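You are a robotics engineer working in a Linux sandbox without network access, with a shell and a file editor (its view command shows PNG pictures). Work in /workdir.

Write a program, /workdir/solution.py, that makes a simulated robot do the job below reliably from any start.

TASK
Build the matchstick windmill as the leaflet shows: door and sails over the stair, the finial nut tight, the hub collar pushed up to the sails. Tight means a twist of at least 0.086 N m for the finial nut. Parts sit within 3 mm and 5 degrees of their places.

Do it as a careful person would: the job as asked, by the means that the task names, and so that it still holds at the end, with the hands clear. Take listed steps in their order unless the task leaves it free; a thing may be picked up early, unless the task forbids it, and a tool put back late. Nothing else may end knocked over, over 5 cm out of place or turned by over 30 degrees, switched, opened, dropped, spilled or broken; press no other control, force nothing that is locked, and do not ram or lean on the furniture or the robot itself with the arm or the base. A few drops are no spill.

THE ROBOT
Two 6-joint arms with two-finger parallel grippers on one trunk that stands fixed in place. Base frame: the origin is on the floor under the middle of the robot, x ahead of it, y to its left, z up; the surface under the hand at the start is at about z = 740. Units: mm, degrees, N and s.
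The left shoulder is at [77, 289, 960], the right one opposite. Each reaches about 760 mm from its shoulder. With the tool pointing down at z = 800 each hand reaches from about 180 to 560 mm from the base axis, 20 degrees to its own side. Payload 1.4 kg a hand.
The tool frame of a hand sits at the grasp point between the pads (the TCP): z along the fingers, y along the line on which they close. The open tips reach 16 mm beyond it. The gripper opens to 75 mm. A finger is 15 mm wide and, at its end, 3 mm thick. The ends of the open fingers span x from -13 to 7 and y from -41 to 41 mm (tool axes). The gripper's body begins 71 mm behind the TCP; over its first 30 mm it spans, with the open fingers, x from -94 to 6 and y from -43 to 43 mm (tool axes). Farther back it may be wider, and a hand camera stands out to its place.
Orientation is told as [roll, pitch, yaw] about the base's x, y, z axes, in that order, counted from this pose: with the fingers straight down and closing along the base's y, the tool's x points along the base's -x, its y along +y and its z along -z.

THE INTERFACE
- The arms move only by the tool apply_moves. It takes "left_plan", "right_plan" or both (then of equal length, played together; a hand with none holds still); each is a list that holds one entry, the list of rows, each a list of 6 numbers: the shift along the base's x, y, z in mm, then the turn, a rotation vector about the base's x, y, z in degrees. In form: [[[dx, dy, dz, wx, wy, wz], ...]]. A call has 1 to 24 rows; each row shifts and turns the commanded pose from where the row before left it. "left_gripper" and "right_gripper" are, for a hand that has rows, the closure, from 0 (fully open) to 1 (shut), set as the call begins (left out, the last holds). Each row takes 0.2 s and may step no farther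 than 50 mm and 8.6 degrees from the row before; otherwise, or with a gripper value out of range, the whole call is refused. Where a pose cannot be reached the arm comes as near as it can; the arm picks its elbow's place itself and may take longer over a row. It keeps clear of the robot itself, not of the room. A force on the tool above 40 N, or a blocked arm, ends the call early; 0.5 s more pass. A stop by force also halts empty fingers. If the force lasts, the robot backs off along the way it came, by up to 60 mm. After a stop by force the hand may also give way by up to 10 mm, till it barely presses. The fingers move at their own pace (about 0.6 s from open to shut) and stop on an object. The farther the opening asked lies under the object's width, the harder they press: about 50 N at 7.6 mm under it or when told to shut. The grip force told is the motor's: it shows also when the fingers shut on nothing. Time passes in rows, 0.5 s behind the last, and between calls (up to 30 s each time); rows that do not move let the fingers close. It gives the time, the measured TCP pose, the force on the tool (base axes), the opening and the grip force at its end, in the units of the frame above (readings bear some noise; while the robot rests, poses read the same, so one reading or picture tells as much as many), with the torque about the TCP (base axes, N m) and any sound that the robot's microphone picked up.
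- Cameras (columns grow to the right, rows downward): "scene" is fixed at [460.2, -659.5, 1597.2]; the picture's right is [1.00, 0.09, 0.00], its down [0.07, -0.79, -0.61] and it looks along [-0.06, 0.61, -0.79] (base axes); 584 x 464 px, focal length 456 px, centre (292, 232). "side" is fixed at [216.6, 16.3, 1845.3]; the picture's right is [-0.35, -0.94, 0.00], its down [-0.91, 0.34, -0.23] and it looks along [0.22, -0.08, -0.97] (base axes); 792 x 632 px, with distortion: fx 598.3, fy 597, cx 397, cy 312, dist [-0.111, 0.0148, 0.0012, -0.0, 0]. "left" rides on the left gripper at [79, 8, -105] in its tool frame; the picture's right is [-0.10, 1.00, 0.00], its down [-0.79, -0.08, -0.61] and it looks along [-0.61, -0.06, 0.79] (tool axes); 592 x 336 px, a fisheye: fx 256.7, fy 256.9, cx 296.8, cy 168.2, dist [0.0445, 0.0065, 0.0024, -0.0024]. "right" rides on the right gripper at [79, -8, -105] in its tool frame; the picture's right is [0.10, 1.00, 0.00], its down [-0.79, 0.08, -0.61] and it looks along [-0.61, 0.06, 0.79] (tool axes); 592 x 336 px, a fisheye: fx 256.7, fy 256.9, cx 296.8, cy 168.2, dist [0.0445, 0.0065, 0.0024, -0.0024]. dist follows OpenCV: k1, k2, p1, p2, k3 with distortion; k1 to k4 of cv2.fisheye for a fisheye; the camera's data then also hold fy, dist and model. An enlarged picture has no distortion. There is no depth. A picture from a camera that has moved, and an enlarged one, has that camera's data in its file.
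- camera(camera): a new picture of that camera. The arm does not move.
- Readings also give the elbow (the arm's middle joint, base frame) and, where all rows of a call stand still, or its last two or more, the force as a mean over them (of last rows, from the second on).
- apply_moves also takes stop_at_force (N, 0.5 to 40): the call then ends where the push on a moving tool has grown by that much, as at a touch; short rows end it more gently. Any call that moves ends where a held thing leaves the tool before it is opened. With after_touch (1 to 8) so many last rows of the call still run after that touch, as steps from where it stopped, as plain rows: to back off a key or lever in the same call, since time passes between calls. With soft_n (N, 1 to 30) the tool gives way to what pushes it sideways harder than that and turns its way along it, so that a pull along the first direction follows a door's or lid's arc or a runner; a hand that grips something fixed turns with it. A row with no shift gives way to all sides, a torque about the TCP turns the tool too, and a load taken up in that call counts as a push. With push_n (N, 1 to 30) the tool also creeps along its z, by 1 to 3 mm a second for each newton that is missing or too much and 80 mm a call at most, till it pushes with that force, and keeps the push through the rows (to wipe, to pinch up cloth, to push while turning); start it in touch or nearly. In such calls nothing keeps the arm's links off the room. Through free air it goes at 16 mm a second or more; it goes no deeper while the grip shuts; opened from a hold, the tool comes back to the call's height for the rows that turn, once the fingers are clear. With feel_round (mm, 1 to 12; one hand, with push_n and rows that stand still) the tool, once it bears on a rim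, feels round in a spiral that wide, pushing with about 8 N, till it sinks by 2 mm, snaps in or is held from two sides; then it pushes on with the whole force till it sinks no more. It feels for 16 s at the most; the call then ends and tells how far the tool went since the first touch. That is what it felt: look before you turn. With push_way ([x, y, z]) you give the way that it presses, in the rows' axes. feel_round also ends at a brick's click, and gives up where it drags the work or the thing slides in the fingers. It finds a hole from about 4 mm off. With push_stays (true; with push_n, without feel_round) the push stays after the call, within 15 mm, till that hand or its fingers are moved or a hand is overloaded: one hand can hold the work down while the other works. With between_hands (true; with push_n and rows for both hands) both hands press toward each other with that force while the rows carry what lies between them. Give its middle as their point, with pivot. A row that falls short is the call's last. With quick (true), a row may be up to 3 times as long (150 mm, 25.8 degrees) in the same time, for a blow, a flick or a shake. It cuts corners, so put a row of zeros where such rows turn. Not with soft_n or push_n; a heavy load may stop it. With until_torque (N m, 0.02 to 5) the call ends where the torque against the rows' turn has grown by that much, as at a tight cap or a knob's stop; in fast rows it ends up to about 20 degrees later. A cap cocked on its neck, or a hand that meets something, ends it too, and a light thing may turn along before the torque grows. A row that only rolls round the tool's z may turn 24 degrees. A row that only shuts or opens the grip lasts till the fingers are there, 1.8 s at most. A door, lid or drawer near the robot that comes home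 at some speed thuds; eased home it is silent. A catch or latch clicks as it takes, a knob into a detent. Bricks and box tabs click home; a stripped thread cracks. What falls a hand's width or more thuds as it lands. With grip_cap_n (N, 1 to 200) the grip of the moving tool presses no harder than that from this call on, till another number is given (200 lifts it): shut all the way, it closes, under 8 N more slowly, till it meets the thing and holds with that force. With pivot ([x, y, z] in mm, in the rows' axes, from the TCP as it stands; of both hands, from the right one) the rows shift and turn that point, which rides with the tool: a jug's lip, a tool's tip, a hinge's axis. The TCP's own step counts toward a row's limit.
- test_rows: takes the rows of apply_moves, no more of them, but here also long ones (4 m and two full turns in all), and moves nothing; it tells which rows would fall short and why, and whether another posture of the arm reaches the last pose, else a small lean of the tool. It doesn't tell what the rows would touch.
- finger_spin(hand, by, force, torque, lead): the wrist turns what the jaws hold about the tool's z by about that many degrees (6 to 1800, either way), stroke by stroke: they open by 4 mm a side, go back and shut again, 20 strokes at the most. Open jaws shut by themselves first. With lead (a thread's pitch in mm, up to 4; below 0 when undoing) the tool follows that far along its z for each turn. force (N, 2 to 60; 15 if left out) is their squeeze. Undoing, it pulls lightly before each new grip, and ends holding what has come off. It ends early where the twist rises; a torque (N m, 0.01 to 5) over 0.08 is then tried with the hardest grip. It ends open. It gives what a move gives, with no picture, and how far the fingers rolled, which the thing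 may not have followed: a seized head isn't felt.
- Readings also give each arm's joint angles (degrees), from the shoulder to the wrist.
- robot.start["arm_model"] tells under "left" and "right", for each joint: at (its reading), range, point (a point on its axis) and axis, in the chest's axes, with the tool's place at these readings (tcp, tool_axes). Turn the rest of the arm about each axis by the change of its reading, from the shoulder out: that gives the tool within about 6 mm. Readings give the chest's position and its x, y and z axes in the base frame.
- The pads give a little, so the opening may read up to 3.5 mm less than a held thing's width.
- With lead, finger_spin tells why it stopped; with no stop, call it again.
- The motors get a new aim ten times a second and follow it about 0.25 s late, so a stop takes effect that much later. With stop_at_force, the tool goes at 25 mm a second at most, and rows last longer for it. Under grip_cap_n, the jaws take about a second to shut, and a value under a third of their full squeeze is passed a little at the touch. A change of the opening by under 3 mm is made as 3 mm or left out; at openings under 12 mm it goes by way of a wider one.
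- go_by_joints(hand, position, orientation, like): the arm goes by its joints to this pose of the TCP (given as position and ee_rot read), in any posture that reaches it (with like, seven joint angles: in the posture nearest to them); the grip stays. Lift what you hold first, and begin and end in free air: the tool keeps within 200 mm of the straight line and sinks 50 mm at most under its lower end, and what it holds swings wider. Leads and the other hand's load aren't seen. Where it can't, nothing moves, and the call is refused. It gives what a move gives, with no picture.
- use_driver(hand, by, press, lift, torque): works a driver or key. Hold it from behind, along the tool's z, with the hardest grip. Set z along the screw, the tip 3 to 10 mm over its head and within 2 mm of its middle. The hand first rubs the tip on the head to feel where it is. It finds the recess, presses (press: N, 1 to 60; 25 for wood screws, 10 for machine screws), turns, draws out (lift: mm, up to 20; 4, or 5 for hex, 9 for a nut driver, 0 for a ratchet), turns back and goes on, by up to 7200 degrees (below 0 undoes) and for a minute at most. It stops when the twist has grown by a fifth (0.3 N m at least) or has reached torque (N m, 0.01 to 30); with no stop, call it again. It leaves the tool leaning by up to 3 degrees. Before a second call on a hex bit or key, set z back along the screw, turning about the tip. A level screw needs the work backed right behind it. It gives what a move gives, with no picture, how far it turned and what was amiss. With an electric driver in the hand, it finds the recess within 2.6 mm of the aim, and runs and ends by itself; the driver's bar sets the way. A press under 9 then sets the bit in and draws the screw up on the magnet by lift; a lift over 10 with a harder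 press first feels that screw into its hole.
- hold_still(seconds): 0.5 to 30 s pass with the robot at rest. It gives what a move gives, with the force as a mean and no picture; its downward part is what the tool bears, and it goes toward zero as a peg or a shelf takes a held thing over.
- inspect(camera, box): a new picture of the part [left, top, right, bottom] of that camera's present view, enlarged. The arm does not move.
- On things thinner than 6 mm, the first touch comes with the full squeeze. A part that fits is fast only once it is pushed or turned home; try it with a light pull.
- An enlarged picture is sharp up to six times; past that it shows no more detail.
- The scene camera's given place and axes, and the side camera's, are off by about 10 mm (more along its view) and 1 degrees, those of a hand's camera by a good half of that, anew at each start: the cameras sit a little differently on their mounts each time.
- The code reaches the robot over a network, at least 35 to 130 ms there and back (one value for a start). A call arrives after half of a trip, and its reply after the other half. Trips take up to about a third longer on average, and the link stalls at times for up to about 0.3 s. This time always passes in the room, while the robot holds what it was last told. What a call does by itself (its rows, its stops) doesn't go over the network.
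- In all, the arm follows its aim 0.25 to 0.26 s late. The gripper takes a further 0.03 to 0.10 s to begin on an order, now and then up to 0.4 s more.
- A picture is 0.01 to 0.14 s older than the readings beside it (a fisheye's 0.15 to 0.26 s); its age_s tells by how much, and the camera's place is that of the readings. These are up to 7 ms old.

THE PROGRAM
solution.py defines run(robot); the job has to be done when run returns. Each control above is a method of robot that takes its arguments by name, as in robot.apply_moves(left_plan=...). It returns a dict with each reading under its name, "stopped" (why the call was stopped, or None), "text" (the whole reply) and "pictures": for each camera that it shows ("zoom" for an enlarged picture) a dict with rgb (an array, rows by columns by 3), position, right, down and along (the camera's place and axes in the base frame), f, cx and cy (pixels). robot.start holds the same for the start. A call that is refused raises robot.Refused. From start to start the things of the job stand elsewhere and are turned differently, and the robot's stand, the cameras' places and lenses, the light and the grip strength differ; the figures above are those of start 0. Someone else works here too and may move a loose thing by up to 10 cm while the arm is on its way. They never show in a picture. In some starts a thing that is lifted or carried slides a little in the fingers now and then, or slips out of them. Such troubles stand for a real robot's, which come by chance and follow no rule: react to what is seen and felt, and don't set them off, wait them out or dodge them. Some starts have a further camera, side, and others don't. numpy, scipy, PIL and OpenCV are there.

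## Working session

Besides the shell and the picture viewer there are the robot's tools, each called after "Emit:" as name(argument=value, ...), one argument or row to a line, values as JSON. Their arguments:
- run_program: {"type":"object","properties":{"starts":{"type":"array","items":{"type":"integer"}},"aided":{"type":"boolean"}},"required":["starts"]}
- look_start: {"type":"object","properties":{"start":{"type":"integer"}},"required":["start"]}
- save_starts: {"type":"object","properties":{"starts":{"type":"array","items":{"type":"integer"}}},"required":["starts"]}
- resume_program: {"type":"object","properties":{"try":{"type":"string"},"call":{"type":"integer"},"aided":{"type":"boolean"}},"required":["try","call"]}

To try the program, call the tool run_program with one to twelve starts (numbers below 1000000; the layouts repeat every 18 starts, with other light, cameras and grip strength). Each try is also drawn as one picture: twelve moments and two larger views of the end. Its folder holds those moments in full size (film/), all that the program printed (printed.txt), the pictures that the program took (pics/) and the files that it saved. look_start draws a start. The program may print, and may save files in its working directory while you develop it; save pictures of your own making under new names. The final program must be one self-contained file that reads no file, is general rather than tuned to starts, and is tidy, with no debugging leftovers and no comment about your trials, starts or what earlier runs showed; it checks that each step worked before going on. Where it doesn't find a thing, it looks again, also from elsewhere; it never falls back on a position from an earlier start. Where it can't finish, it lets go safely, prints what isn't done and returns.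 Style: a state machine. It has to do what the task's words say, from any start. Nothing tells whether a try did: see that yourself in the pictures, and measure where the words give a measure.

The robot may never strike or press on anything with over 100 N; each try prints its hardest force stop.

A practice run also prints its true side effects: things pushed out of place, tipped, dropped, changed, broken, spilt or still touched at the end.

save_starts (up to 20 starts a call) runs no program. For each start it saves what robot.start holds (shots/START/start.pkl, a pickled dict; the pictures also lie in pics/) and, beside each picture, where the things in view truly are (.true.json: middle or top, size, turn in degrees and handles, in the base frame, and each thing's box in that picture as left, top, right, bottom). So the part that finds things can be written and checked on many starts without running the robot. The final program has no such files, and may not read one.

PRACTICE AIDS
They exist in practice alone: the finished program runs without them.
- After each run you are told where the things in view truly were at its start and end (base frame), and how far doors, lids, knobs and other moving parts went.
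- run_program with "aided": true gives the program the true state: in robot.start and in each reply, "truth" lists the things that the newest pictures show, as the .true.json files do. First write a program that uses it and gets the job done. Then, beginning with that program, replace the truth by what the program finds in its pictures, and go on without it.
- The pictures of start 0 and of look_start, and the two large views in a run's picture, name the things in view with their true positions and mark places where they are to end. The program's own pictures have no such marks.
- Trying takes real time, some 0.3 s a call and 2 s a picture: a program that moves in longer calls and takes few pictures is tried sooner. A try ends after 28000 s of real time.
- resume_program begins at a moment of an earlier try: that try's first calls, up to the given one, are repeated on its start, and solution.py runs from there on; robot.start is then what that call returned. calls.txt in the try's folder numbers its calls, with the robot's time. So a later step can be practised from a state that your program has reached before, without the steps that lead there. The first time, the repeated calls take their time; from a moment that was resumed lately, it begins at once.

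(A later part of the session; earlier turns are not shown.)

```bash
cd /workdir && cat src/a_geometry.py src/b_arm.py src/c_shapes.py
```

```text
import itertools

import cv2
import numpy as np
from scipy.spatial import ConvexHull
from scipy.spatial.transform import Rotation

# ----------------------------------------------------------------------------
# Rigid motions (mm and radians; a pose is a 4 x 4 matrix, or a stack of them)
# ----------------------------------------------------------------------------

X, Y, Z = np.eye(3)
DEG = np.pi / 180
DOWN = np.diag([-1.0, 1.0, -1.0])


def unit(v):
    return v / (np.linalg.norm(v, axis=-1, keepdims=True) + 1e-12)


def norm(v):
    return np.linalg.norm(v, axis=-1)


def turn(axis, angle):
    """Rotation by angle (a number or an array) about a unit axis."""
    cross = np.array([[0, -axis[2], axis[1]], [axis[2], 0, -axis[0]], [-axis[1], axis[0], 0]])
    angle = np.asarray(angle, float)[..., None, None]
    return np.eye(3) + np.sin(angle) * cross + (1 - np.cos(angle)) * (cross @ cross)


def expm(vector):
    return turn(unit(vector), norm(vector))


def rotvec(rot):
    return Rotation.from_matrix(rot).as_rotvec()


def pose(rot=np.eye(3), at=(0, 0, 0)):
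    rot, at = np.asarray(rot, float), np.asarray(at, float)
    out = np.zeros(np.broadcast_shapes(rot.shape[:-2], at.shape[:-1]) + (4, 4))
    out[..., :3, :3], out[..., :3, 3], out[..., 3, 3] = rot, at, 1
    return out


def shift(*at):
    return pose(at=at if len(at) == 3 else at[0])


def inv(p):
    rot = np.swapaxes(p[..., :3, :3], -1, -2)
    return pose(rot, -(rot @ p[..., :3, 3:])[..., 0])


def apply(p, points):
    return np.asarray(points, float) @ np.swapaxes(p[..., :3, :3], -1, -2) + (
        p[:3, 3] if p.ndim == 2 else p[..., None, :3, 3])


def about(centre, rot):
    """The motion that turns by rot about the point centre."""
    return pose(rot, centre - rot @ centre)


def gap(a, b):
    """Shift and rotation vector that lead from pose a to pose b."""
    return np.r_[b[:3, 3] - a[:3, 3], rotvec(b[:3, :3] @ a[:3, :3].T)]


def moved(p, step):
    """Pose p shifted by step[:3] and turned about its own origin by step[3:]."""
    return pose(expm(step[3:]) @ p[:3, :3], p[:3, 3] + step[:3])


def spread(mm, degrees):
    """Covariance of a pose whose place and turn are known so well, along and about x, y and z."""
    return np.diag(np.r_[np.ones(3) * mm, np.ones(3) * DEG * np.asarray(degrees)] ** 2)


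def carried(doubt, lever):
    """A pose's covariance as it shows at a point that lies by lever from its origin."""
    slopes = np.eye(6)
    slopes[:3, 3:] = np.cross(np.eye(3), lever).T
    return slopes @ doubt @ slopes.T


def aligning(a, b):
    """The least rotation that takes direction a to direction b."""
    a, b = unit(np.asarray(a, float)), unit(np.asarray(b, float))
    axis = np.cross(a, b)
    if norm(axis) < 1e-9:
        axis = np.cross(a, X if abs(a[0]) < 0.9 else Y)
    return turn(unit(axis), np.arccos(np.clip(a @ b, -1, 1)))


def tool_axes(heading, lean, roll=0.0):
    """Tool axes: fingers down, rolled, leant forward and turned to a heading."""
    return turn(Z, heading) @ turn(Y, -np.asarray(lean)) @ DOWN @ turn(Z, roll)
from a_geometry import *

# ----------------------------------------------------------------------------
# The arms: kinematics, and how their true places differ from the readings
# ----------------------------------------------------------------------------

SIDES = {"left": 1, "right": -1}
LOWEST = np.radians([-148, -88, 14, -88, 2, -118])
HIGHEST = np.radians([173, 118, 175, 88, 178, 118])
UPPER_ARM, FOREARM, CRANK = 264.0, np.hypot(245, 60), np.arctan2(60, 245)
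WRIST, REACH, OFFSET = 74.0, 166.3, 44.0


def shoulder(side):
    return np.array([60.0, 300.0 * side, 960.0])


def links(side, q):
    """Poses of the six links, each on its joint's axis, and of the tool."""
    steps = [pose(turn(Z, -side * q[..., 0]), shoulder(side)),
             pose(turn(Y, q[..., 1]), (20, 0, 0)),
             pose(turn(Y, q[..., 2] - np.pi / 2), (0, 0, UPPER_ARM)),
             pose(turn(Y, q[..., 3]), (245, 0, 60)),
             pose(turn(Z, side * (q[..., 4] - np.pi / 2)), (WRIST, 0, 0)),
             pose(turn(X, -side * q[..., 5])),
             pose(turn(Y, np.pi / 2), (REACH, 0, -OFFSET))]
    return list(itertools.accumulate(steps, np.matmul))


def forward(side, q):
    return links(side, q)[-1]


def inverse(side, tool):
    """Joint angles for tool poses, elbow up; out of reach, the elbow comes out past its limit."""
    rot, along = tool[..., :3, :3], tool[..., :3, 2]
    wrist = tool[..., :3, 3] - REACH * along - OFFSET * rot[..., 0] - shoulder(side)
    heading = np.arctan2(wrist[..., 1], wrist[..., 0])
    local = (turn(Z, -heading) @ along[..., None])[..., 0]
    pitch = (np.arctan2(-local[..., 2], local[..., 0]) + np.pi / 2) % (2 * np.pi) - np.pi / 2
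    swing = np.arcsin(np.clip(local[..., 1], -1, 1))
    out = norm(wrist[..., :2]) - WRIST * np.cos(pitch) - 20
    up = wrist[..., 2] + WRIST * np.sin(pitch)
    cosine = (out ** 2 + up ** 2 - UPPER_ARM ** 2 - FOREARM ** 2) / (2 * UPPER_ARM * FOREARM)
    bend = np.arccos(np.clip(cosine, -1, 1)) - np.maximum(cosine - 1, 0)
    lift = np.arctan2(out, up) - np.arctan2(FOREARM * np.sin(bend),
                                            UPPER_ARM + FOREARM * np.cos(bend))
    rest = np.swapaxes(turn(Z, heading) @ turn(Y, pitch) @ turn(Z, swing), -1, -2) @ rot
    return np.stack([-side * heading, lift, bend + CRANK, pitch - lift - bend - CRANK + np.pi / 2,
                     side * swing + np.pi / 2,
                     -side * np.arctan2(rest[..., 2, 1], rest[..., 1, 1])], -1)


def slack(q):
    """How far the joints are from their limits, in degrees; the stretched elbow counts less."""
    room = np.minimum(q - LOWEST, HIGHEST - q) / DEG
    return np.minimum(room.min(-1), (q[..., 2] - LOWEST[2]) / DEG - 15)


def joint_axes(side, frames):
    """Directions of the six joint axes and points on them."""
    own = np.array([-side * Z, Y, Y, Y, side * Z, -side * X])
    frames = np.stack(frames[:6], -3)
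    return (frames[..., :3, :3] @ own[..., None])[..., 0], frames[..., :3, 3]


def jacobian(side, q, point):
    """Shift of a point on the tool and turn of the tool for a turn of each joint."""
    axes, origins = joint_axes(side, links(side, q))
    return np.vstack([np.cross(axes, point - origins).T, axes.T])


def weight_torques(side, q):
    """Rough torques of the arm's own weight on its joints, in N m."""
    frames = links(side, q)
    axes, origins = joint_axes(side, frames)
    torques = np.zeros(q.shape)
    for link, mass, centre in ((1, 1.2, (0, 0, 132)), (2, 1.0, (122, 0, 55)), (3, 0.45, (60, 0, 20)),
                               (4, 0.35, (20, 0, 0)), (6, 0.7, (-35, 0, -95))):
        levers = apply(frames[link], [centre]) - origins
        share = (np.cross(levers, -0.00981 * mass * Z) * axes).sum(-1)
        torques += share * (np.arange(6) <= link)
    return torques


def small_motion(x):
    """The pose of shift x[:3] and rotation vector x[3:]; x may be a stack."""
    rot = Rotation.from_rotvec(x[..., 3:].reshape(-1, 3)).as_matrix()
    return pose(rot.reshape(x.shape[:-1] + (3, 3)), x[..., :3])


def gaps(a, b):
    """As gap, for stacks of poses."""
    rot = b[..., :3, :3] @ np.swapaxes(a[..., :3, :3], -1, -2)
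    turns = rotvec(rot.reshape(-1, 3, 3)).reshape(rot.shape[:-1])
    return np.concatenate([b[..., :3, 3] - a[..., :3, 3], turns], -1)


class ArmModel:
    """Where the tool truly is for given readings, learnt from the pictures of its camera.

    The unknowns are the stand's offset, the joints' offsets, their give under load, their
    backlash and the tool's offset. play tells, from -1 to 1, to which side each backlash is taken up.
    """

    BACKLASH = np.radians([0.12, 0.1, 0.08, 0.4, 0.28, 0.3])
    USUAL = np.r_[np.zeros(12), np.radians([0.0, 0.03, 0.0, 0.7, 2.0, 1.0]), BACKLASH, np.zeros(6)]
    SPREAD = np.r_[30, 30, 8, np.radians([1.2, 1.2, 3, 1, 1, 1.5, 2.5, 2.5, 2.5]),
                   np.radians([0.01, 0.1, 0.2, 1.0, 1.5, 1.5]), BACKLASH / 2, 2, 2, 2, [0.8 * DEG] * 3]
    SCATTER = spread(0.5, 0.13)

    def __init__(self, side):
        self.side, self.x = side, self.USUAL.copy()
        self.doubt = np.diag(self.SPREAD ** 2)
        self.sightings = []
        self.latest = np.zeros(6), np.zeros(6)

    def ends(self, x):
        base = shift(shoulder(self.side))
        return base @ small_motion(x[..., :6]) @ inv(base), small_motion(x[..., 24:])

    def bend(self, q, play, x):
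        return x[..., 6:12] + x[..., 12:18] * weight_torques(self.side, q) - x[..., 18:24] * play

    def smooth(self, q, play, x):
        stand, offset = self.ends(x)
        return stand @ forward(self.side, q + self.bend(q, play, x)) @ offset

    def nearby(self, q):
        """What the smooth model missed in the latest picture, fading with the distance from it."""
        seen_at, missed = self.latest
        return small_motion(missed * np.exp(-(norm(q - seen_at)[..., None] / (30 * DEG)) ** 2))

    def true(self, q, play=0.0):
        return self.smooth(q, play, self.x) @ self.nearby(q)

    def joints(self, tool, play=0.0, rounds=2):
        """The joint readings at which the tool truly has the given poses."""
        stand, offset = self.ends(self.x)
        q = inverse(self.side, inv(stand) @ tool @ inv(offset)) - self.x[6:12]
        for _ in range(rounds):
            bent = inverse(self.side, inv(stand) @ tool @ inv(offset @ self.nearby(q)))
            q = bent - self.bend(q, play, self.x)
        return q

    def slopes(self, q, play):
        steps = np.diag(self.SPREAD) * 1e-3
        changed = self.smooth(q[:, None], play[:, None], self.x + steps)
        return np.swapaxes(gaps(self.smooth(q, play, self.x)[:, None], changed), 1, 2) / steps.sum(0)

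    def uncertainty(self, q, play):
        slopes = self.slopes(q[None], play[None])[0]
        return slopes @ self.doubt @ slopes.T + self.SCATTER

    def learn(self, q, play, tool, doubt):
        """Takes in that the tool was seen at a pose, with the given covariance."""
        self.sightings.append((q, play, tool, np.linalg.inv(doubt + self.SCATTER)))
        qs, plays, tools, weights = (np.array(a) for a in zip(*self.sightings[-80:]))
        for step in range(3):
            slopes, misses = self.slopes(qs, plays), gaps(self.smooth(qs, plays, self.x), tools)
            trust = 1 / (1 + np.einsum("ni,nij,nj->n", misses, weights, misses) / 30)
            trust[-1] = trust[-1] if step else 1
            weighted = np.swapaxes(slopes, 1, 2) @ (weights * trust[:, None, None])
            self.doubt = np.linalg.inv((weighted @ slopes).sum(0) + np.diag(self.SPREAD ** -2))
            pull = (weighted @ misses[..., None]).sum(0)[:, 0]
            self.x += self.doubt @ (pull - (self.x - self.USUAL) / self.SPREAD ** 2)
        modelled = self.smooth(q, play, self.x)
        better = moved(modelled, self.SCATTER @ weights[-1] @ gap(modelled, tool))
        self.latest = q, gap(np.eye(4), inv(modelled) @ better)
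from b_arm import *

# ----------------------------------------------------------------------------
# Shapes: unions of convex solids, each of one material
# ----------------------------------------------------------------------------

(WOOD, BROWN, RED, GREEN, BLUE, BRASS, STEEL, WHITE, DARK, BEECH, RIM, MAT, TABLE, BLACK,
 OTHER) = range(15)


class Shape:
    """A union of convex solids, with points along their edges and a ray caster."""

    def __init__(self, solids, spacing=2.0):
        self.solids = solids
        planes, self.first, self.faces, ends, sides = [], [], [], [], []
        start = 0
        for corners, _ in solids:
            hull = ConvexHull(corners)
            own = np.unique(hull.equations.round(6) + 0.0, axis=0)
            on = np.abs(corners @ own[:, :3].T + own[:, 3]) < 1e-3
            for i, j in itertools.combinations(range(len(own)), 2):
                shared = np.flatnonzero(on[:, i] & on[:, j])
                if len(shared) == 2:
                    ends.append(start + shared)
                    sides.append((len(planes) + i, len(planes) + j))
            self.first.append(len(planes))
            planes.extend(own)
            start += len(corners)
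        self.corners = np.vstack([corners for corners, _ in solids])
        self.normals, self.offsets = np.array(planes)[:, :3], np.array(planes)[:, 3]
        self.materials = np.array([material for _, material in solids])
        self.owner = np.repeat(np.arange(len(solids)), np.diff(self.first + [len(planes)]))
        self.low, self.high = self.corners.min(0), self.corners.max(0)
        self.centre = (self.low + self.high) / 2
        self.radius = norm(self.corners - self.centre).max()

        ends, sides = np.array(ends), np.array(sides)
        span = self.corners[ends[:, 1]] - self.corners[ends[:, 0]]
        count = np.where(norm(span) < 0.8, 0, np.clip(np.round(norm(span) / spacing), 1, 150))
        edge = np.repeat(np.arange(len(ends)), count.astype(int))
        self.share = np.concatenate([(np.arange(n) + 0.5) / n for n in count if n])[:, None]
        self.ends, self.sides = ends[edge], sides[edge]
        self.edge_points = self.corners[self.ends[:, 0]] + self.share * span[edge]
        self.edge_steps = span[edge] / count[edge, None]

    def distance(self, points):
        """How far points lie outside the shape, at least; negative inside."""
        return np.maximum.reduceat(points @ self.normals.T + self.offsets, self.first, axis=1).min(1)

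    def cast(self, origin, rays):
        """Distance to the first hit of each unit ray (inf for none) and the plane that is hit."""
        depth, plane = np.full(len(rays), np.inf), np.zeros(len(rays), int)
        to_centre = self.centre - origin
        near = np.flatnonzero(norm(np.cross(rays, to_centre)) < self.radius)
        if len(near):
            slope = (rays[near] @ self.normals.T).astype(np.float32)
            slope[slope == 0] = 1e-9
            reach = -(self.normals @ origin + self.offsets).astype(np.float32) / slope
            entering = np.where(slope < 0, reach, -np.inf)
            enter = np.maximum.reduceat(entering, self.first, axis=1)
            leave = np.minimum.reduceat(np.where(slope > 0, reach, np.inf), self.first, axis=1)
            enter[(enter > leave) | (enter < 0)] = np.inf
            depth[near] = enter.min(1)
            first_hit = self.owner == enter.argmin(1)[:, None]
            plane[near] = np.where(first_hit, entering, -np.inf).argmax(1)
        return depth, plane


class Body:
    """A shape at a pose."""

    def __init__(self, shape, at):
        self.shape, self.pose = shape, at

    @property
    def centre(self):
        return apply(self.pose, self.shape.centre)


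def box(xs, ys, zs, material):
    """A box; a single number stands for a width about zero."""
    spans = [(-s / 2, s / 2) if np.isscalar(s) else s for s in (xs, ys, zs)]
    return np.array(list(itertools.product(*spans)), float), material


def stack(sides, levels, material, at=(0, 0)):
    """A convex solid through regular polygons, given as (height, width across flats)."""
    angles = (np.arange(sides) + 0.5) * 2 * np.pi / sides
    ring = np.c_[np.cos(angles), np.sin(angles)] / np.cos(np.pi / sides) / 2
    return np.vstack([np.c_[ring * width + at, np.full(sides, z)] for z, width in levels]), material


def placed(p, solids):
    return [(apply(p, corners), material) for corners, material in solids]


LAID = pose(turn(Y, 90 * DEG))      # takes a solid's z axis to x
```

```bash
cd /workdir && cat src/d_kit.py src/f_space.py src/g_hand.py
```

```text
from c_shapes import *

# ----------------------------------------------------------------------------
# The kit. Each part is described as it stands in the finished mill, whose front faces -x.
# ----------------------------------------------------------------------------

BOARD_SIZE, BOARD_THICKNESS = np.array([300.0, 840.0]), 12.0


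def peg(z, width=16.0, height=11.0, at=(0, 0)):
    return stack(4, [(z, width), (z + height - 1, width), (z + height, width - 2)], WOOD, at)


def socket(width=16.5, at=(0, 0)):
    return stack(4, [(-0.1, width), (1, width)], DARK, at)


def panel(low, high, width, zs, material, quarter=0):
    """A thin panel on a wall of a tier that tapers from width low to width high."""
    corners = [(-(low + (high - low) * z / 30) / 2 - depth, y, z)
               for y in (-width / 2, width / 2) for z in zs for depth in (0.1, -0.5)]
    return np.array(corners) @ turn(Z, quarter * 90 * DEG).T, material


def door_tier_solids():
    return [stack(8, [(0, 60), (30, 55)], BROWN), peg(30), socket(),
            panel(60, 55, 13.5, (11.3, 28.5), WHITE)]


def tier_solids(low, band):
    high, between = low - 5, low - 5 * 21.7 / 30
    return [stack(8, [(0, low), (21.7, between)], WOOD), stack(8, [(21.7, between), (30, high)], band),
            peg(30), socket()] + [panel(low, high, 6.5, (7, 17), DARK, k) for k in range(4)]


def gallery_solids():
    return [stack(8, [(0, 84), (5, 84)], BROWN), stack(8, [(5, 49), (18, 49)], BROWN), peg(18), socket()]


def stair_solids():
    return [box((-16, 16), 24, (0, 4.2), WOOD), box((-8, 16), 24, (4.2, 8.6), WOOD),
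            box((0, 16), 24, (8.6, 13), WOOD), socket(9.5, (8, 0))]


def head_solids():
    return [box((-30, 45), 40, (0, 26), WOOD), peg(26, 15, 8.6), socket(),
            stack(12, [(34.6, 5.5), (57.5, 5.5)], STEEL), box((26, 41), 5.3, (25, 26.1), DARK),
            box((-30.1, -29), 8.4, (11.2, 19.6), DARK)]


def roof_solids():
    return [stack(4, [(0, 44), (9, 44), (22, 18)], RED), box(6.5, 6.5, (21, 22.1), DARK), socket(15.5)]


def nut_solids():
    ball = [(18 + 5.2 * np.sin(a), 10.4 * np.cos(a)) for a in np.radians([-70, -35, 0, 30])]
    return [stack(20, [(0, 17.8), (12, 17.8)], BRASS), stack(12, ball + [(25.3, 1)], BRASS),
            stack(12, [(-0.1, 6), (1, 6)], DARK)]


def vane_solids():
    outline = [(-7.5, 13), (8, 13), (26.5, 27), (26.5, 53), (-7.5, 39)]
    return [(np.array([(x, y, z) for x, z in outline for y in (-2.5, 2.5)], float), WOOD),
            box(15, 5, (0, 13), WOOD)]


def shaft_solids():
    return placed(LAID, [stack(4, [(-45.5, 6), (-44.5, 8), (18, 8), (19, 6)], WOOD),
                         stack(4, [(-16, 16), (0, 16)], BROWN)])


def sail_solids(colour):
    solids = [box(7, 23.5, 23.5, colour), box(7.2, 9.3, 9.3, DARK), box(5, 132, 4.3, colour)]
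    for sign in (-1, 1):
        solids.append(box(2, (sign * 21.3, sign * 65.9), 23.6, WHITE))
        for y in np.linspace(22.4, 64.8, 5):
            solids.append(box(3.5, (sign * y - 1.2, sign * y + 1.2), 24, colour))
    return solids


def collar_solids():
    return placed(LAID, [stack(8, [(-6, 22), (6, 22)], GREEN)]) + [box(12.2, 8.4, 8.4, DARK)]


def ground_solids():
    solids = [box(136, 116, (0, 12), GREEN), peg(12, at=(10, 0)), peg(12, 9, 7, at=(-30, 0))]
    for sign in (-1, 1):
        solids += [box((sign * 68.5, sign * 77.5), 82, (0, 8), BEECH),
                   box(96, (sign * 58.5, sign * 67.5), (0, 8), BEECH)]
    return solids


def board_solids():
    """The board with its mat, and the table round it; the origin is the middle of the mat."""
    return [box(*BOARD_SIZE, (-0.1, 0), MAT), box(*BOARD_SIZE, (-BOARD_THICKNESS, -0.1), RIM),
            box(900, 2000, (-40, -BOARD_THICKNESS), TABLE)]


def holder_solids():
    """The blocks on the board in which the sails and the vane come."""
    return [box((-109.4, -90.6), (-293.7, -256.3), (0, 26), BEECH),
            box((46, 74.4), (-374.4, -355.6), (0, 13), BEECH),
            box((-25, -18.5), (-285, -265), (0, 11.6), BEECH),
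            box((-11, -4.5), (-285, -265), (0, 11.6), BEECH)]


# A finger's sections in the tool's frame, from its tip back: z, least x, inner and outer face.
FINGER = [(16, -6.9, 0.05, 2.6), (-9.8, -27.7, 0.75, 7.0), (-45.8, -64.2, 3.8, 21.7), (-62, -64.2, 3.8, 21.7)]


def finger_solids(opening):
    return [(np.array([(x, sign * (opening / 2 + y), z) for z, back, inner, outer in pair
                       for x in (back, 6) for y in (inner, outer)]), BLACK)
            for sign in (-1, 1) for pair in itertools.pairwise(FINGER)]
from e_vision import *

# ----------------------------------------------------------------------------
# Free space: the arm as a set of balls, and how far they keep from bodies
# ----------------------------------------------------------------------------


def finger_points():
    """Points on the finger that closes toward -y, as it stands when shut."""
    zs, backs, inners, outers = np.array(FINGER[::-1]).T
    points = []
    for z in (16, 13, 10, 6, 2, -3, -9, -16, -24, -33, -45, -60):
        back, inner, outer = (np.interp(z, zs, a) for a in (backs, inners, outers))
        count = int((6 - back) / (4.5 if z > -10 else 8 if z > -30 else 14)) + 2
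        points += [(x, y, z) for x in np.linspace(back, 6, count) for y in (inner, outer)]
    return np.array(points)


FINGER_POINTS = finger_points()
# x, y, z and radius, in the tool's frame, of the gripper's body and of the camera on its rod.
BODY_BALLS = np.array([(x, y, -84, 18) for x in (-82, -57, -32, -6) for y in (-32, -11, 11, 32)]
                      + [(-44, 0, z, 35) for z in (-115, -140, -165)]
                      + [(x, 0, -115, 10) for x in (0, 16, 32, 48, 64)] + [(87, 0, -115, 30)], float)
# The same for the links behind the gripper, by the number of the link.
LINK_BALLS = {1: np.array([(0, 0, z, 45) for z in (130, 200, 264)], float),
              2: np.array([(x, 0, 55, 42) for x in (50, 100, 150, 200, 245)], float),
              3: np.array([(30, 0, 20, 38), (74, 0, 0, 36), (74, 0, 60, 44)], float)}


def gripper_balls(opening):
    """The gripper in the tool's frame."""
    finger = np.vstack([np.c_[FINGER_POINTS, np.zeros(len(FINGER_POINTS))],
                        [(x, 13, -68, 13) for x in (-86, -64, -42, -20, -2)]]) + [0, opening / 2, 0, 0]
    return np.vstack([finger, finger * [1, -1, 1, 1], BODY_BALLS])


def shape_balls(shape, at):
    """A carried shape, as points along its edges."""
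    points = np.vstack([shape.corners, shape.edge_points[::3]])
    points = points[np.unique(np.round(points / 3), axis=0, return_index=True)[1]]
    return np.c_[apply(at, points), np.zeros(len(points))]


def link_balls(side, tools):
    """Centres and radii of the arm behind the gripper, for a stack of tool poses."""
    frames = links(side, inverse(side, tools))
    return (np.concatenate([apply(frames[k], balls[:, :3]) for k, balls in LINK_BALLS.items()], -2),
            np.concatenate([balls[:, 3] for balls in LINK_BALLS.values()]))


def clearance(centres, radii, bodies, enough=25.0):
    """For each of a stack of sets of balls, their least distance from the bodies, up to enough."""
    least = np.full(len(centres), float(enough))
    low, high = (centres - radii[:, None]).min(1) - enough, (centres + radii[:, None]).max(1) + enough
    for body in bodies:
        shape, corners = body.shape, apply(body.pose, body.shape.corners)
        sets = np.flatnonzero(((low < corners.max(0)) & (high > corners.min(0))).all(1))
        local = (centres[sets] - body.pose[:3, 3]) @ body.pose[:3, :3]
        outside = (np.abs(local - shape.centre) - (shape.high - shape.centre)).max(-1)
        which, ball = np.nonzero(outside < radii + least[sets, None])
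        if len(which):
            np.minimum.at(least, sets[which], shape.distance(local[which, ball]) - radii[ball])
    return least


def straight(start, end, step=4.0):
    """Poses along the straight way from one pose to another, without the first."""
    way = gap(start, end)
    count = int(np.ceil(max(norm(way[:3]) / step, norm(way[3:]) / DEG / step * 2.5, 1)))
    return np.array([moved(start, way * k / count) for k in range(1, count + 1)])


def joint_line(side, start, end, step):
    """Joint angles from start to end, without the first, about step mm and step / 6 degrees apart."""
    tools = forward(side, np.linspace(start, end, 7))
    ways = gaps(tools[:-1], tools[1:])
    longest = max(norm(ways[:, :3]).max(), norm(ways[:, 3:]).max() / DEG * 6) * 6
    return np.linspace(start, end, int(longest / step) + 2)[1:]
from f_space import *

# ----------------------------------------------------------------------------
# A hand: its moves against the joints' friction, its grip and its camera
# ----------------------------------------------------------------------------

FULL_OPENING = 75.0
# How far each joint trails its command by friction, and its stiffness in N mm per radian.
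FRICTION = np.radians([0.35, 1.15, 0.7, 0.65, 0.65, 0.6])
STIFFNESS = np.array([80e3, 80e3, 80e3, 10e3, 10e3, 10e3])


class Trouble(Exception):
    """A step did not work."""


def camera_pose(picture):
    u, _, v = np.linalg.svd(np.c_[picture["right"], picture["down"], picture["along"]])
    return pose(u @ v, picture["position"])


class Hand:
    """One arm with its gripper and camera. Poses are true ones unless they are called read."""

    def __init__(self, robot, name):
        self.robot, self.name, self.side = robot, name, SIDES[name]
        self.model, self.play = ArmModel(self.side), np.zeros(6)
        self.read(robot.start)
        self.command = self.q.copy()
        self.trail = np.array([-FRICTION, FRICTION])
        self.lens = robot.start["pictures"][name]
        self.read_mount = inv(self.reading) @ camera_pose(self.lens)
        self.mount_error = np.eye(4)
        self.gain = np.ones(3)
        self.load = None

    def read(self, reply):
        angles = Rotation.from_euler("xyz", reply[f"{self.name}_ee_rot"], degrees=True)
        self.reading = pose(angles.as_matrix() @ DOWN, reply[f"{self.name}_position"])
        self.q = inverse(self.side, self.reading)
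        self.opening = reply[f"{self.name}_grip_width"]
        self.force = np.array(reply[f"{self.name}_ft_force"])
        self.reply = reply

    @property
    def tool(self):
        return self.model.true(self.q, self.play)

    @property
    def mount(self):
        return self.mount_error @ self.read_mount

    def fingers(self):
        return Body(Shape(finger_solids(self.opening), 3), self.tool)

    # Moves

    def run(self, commands, **options):
        """Plays a list of joint commands, split where one is too long for a row."""
        steps = []
        for before, command in itertools.pairwise([self.command, *commands]):
            steps.extend(joint_line(self.side, before, command, 48))
        for first in range(0, len(steps), 24):
            chunk, before = np.array(steps[first:first + 24]), self.q
            tools = forward(self.side, np.vstack([self.command, chunk]))
            rows = gaps(tools[:-1], tools[1:]) / np.r_[1, 1, 1, DEG, DEG, DEG]
            self.read(self.robot.apply_moves(**{f"{self.name}_plan": [rows.tolist()]}, **options))
            self.command = chunk[-1]
            self.track_backlash(before, chunk)
            if self.reply["stopped"]:
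                self.command = self.q.copy()
                raise Trouble(f"the {self.name} arm was stopped: {self.reply['stopped']}")

    def track_backlash(self, before, commands):
        motor = [before]
        for command in commands:
            motor.append(np.clip(motor[-1], command - self.trail[1], command - self.trail[0]))
        steps = np.diff(motor, axis=0)
        made, wanted = self.q - before, motor[-1] - before
        one_way = np.abs(steps).sum(0) < np.abs(wanted) + 0.1 * DEG
        for step in np.where(one_way, made / len(steps), steps):
            self.play = np.clip(self.play + step / ArmModel.BACKLASH, -1, 1)

    def follow(self, path, **options):
        """Goes through joint readings, leading each joint by as much as it trails."""
        way, commands = np.zeros(6), []
        for before, q in itertools.pairwise([self.q, *path]):
            way = np.clip(way + (q - before) / (0.25 * FRICTION), -1, 1)
            commands.append(q + self.trail.mean(0) + way * np.diff(self.trail, axis=0)[0] / 2)
        last_stretch = path[-1] - (self.q if len(path) < 3 else path[-3])
        self.run(commands, **options)
        for joint in np.flatnonzero((np.abs(way) == 1) & (np.abs(last_stretch) > FRICTION)):
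            k, trailed = int(way[joint] > 0), self.command[joint] - self.q[joint]
            self.trail[k, joint] += 0.15 * np.clip(trailed - self.trail[k, joint], -0.5 * DEG, 0.5 * DEG)

    def joints_along(self, tools):
        """Joint readings for a row of poses that begins where the hand is."""
        path, play = self.model.joints(tools, self.play), [self.play]
        for step in np.diff(np.vstack([self.q, path]), axis=0):
            play.append(np.clip(play[-1] + step / ArmModel.BACKLASH, -1, 1))
        return self.model.joints(tools, np.array(play[1:]))

    def glide(self, tool, step=6.0, **options):
        """Goes straight to a pose, by step mm a row."""
        self.follow(self.joints_along(straight(self.tool, tool, step)), **options)

    def grip(self, opening, **options):
        closure = float(np.clip(1 - opening / FULL_OPENING, 0, 1))
        self.run([self.command], **{f"{self.name}_gripper": closure}, **options)

    # The camera

    def picture(self, point, radius):
        """An enlarged view of a ball in the room."""
        lens, local = self.lens, apply(inv(self.tool @ self.mount), point)
        off = np.arctan2(norm(local[:2]), local[2])
        off *= 1 + sum(k * off ** (2 * n + 2) for n, k in enumerate(lens["dist"]))
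        middle = unit(local[:2]) * off * lens["f"] + [lens["cx"], lens["cy"]]
        size = np.array(lens["rgb"].shape[1::-1])
        half = np.clip(np.arctan2(radius, norm(local)) * lens["f"], 50, size[1] / 2)
        middle = np.clip(middle, half, size - half)
        frame = np.r_[middle - half, middle + half].round().astype(int).tolist()
        picture = self.robot.inspect(camera=self.name, box=frame)["pictures"]["zoom"]
        mount = self.mount_error @ inv(self.reading) @ camera_pose(picture)
        mount[:3, 3] = self.mount[:3, 3]
        view = View(picture, self.tool @ mount, self.gain, [self.fingers()])
        view.mount = mount
        return view
```

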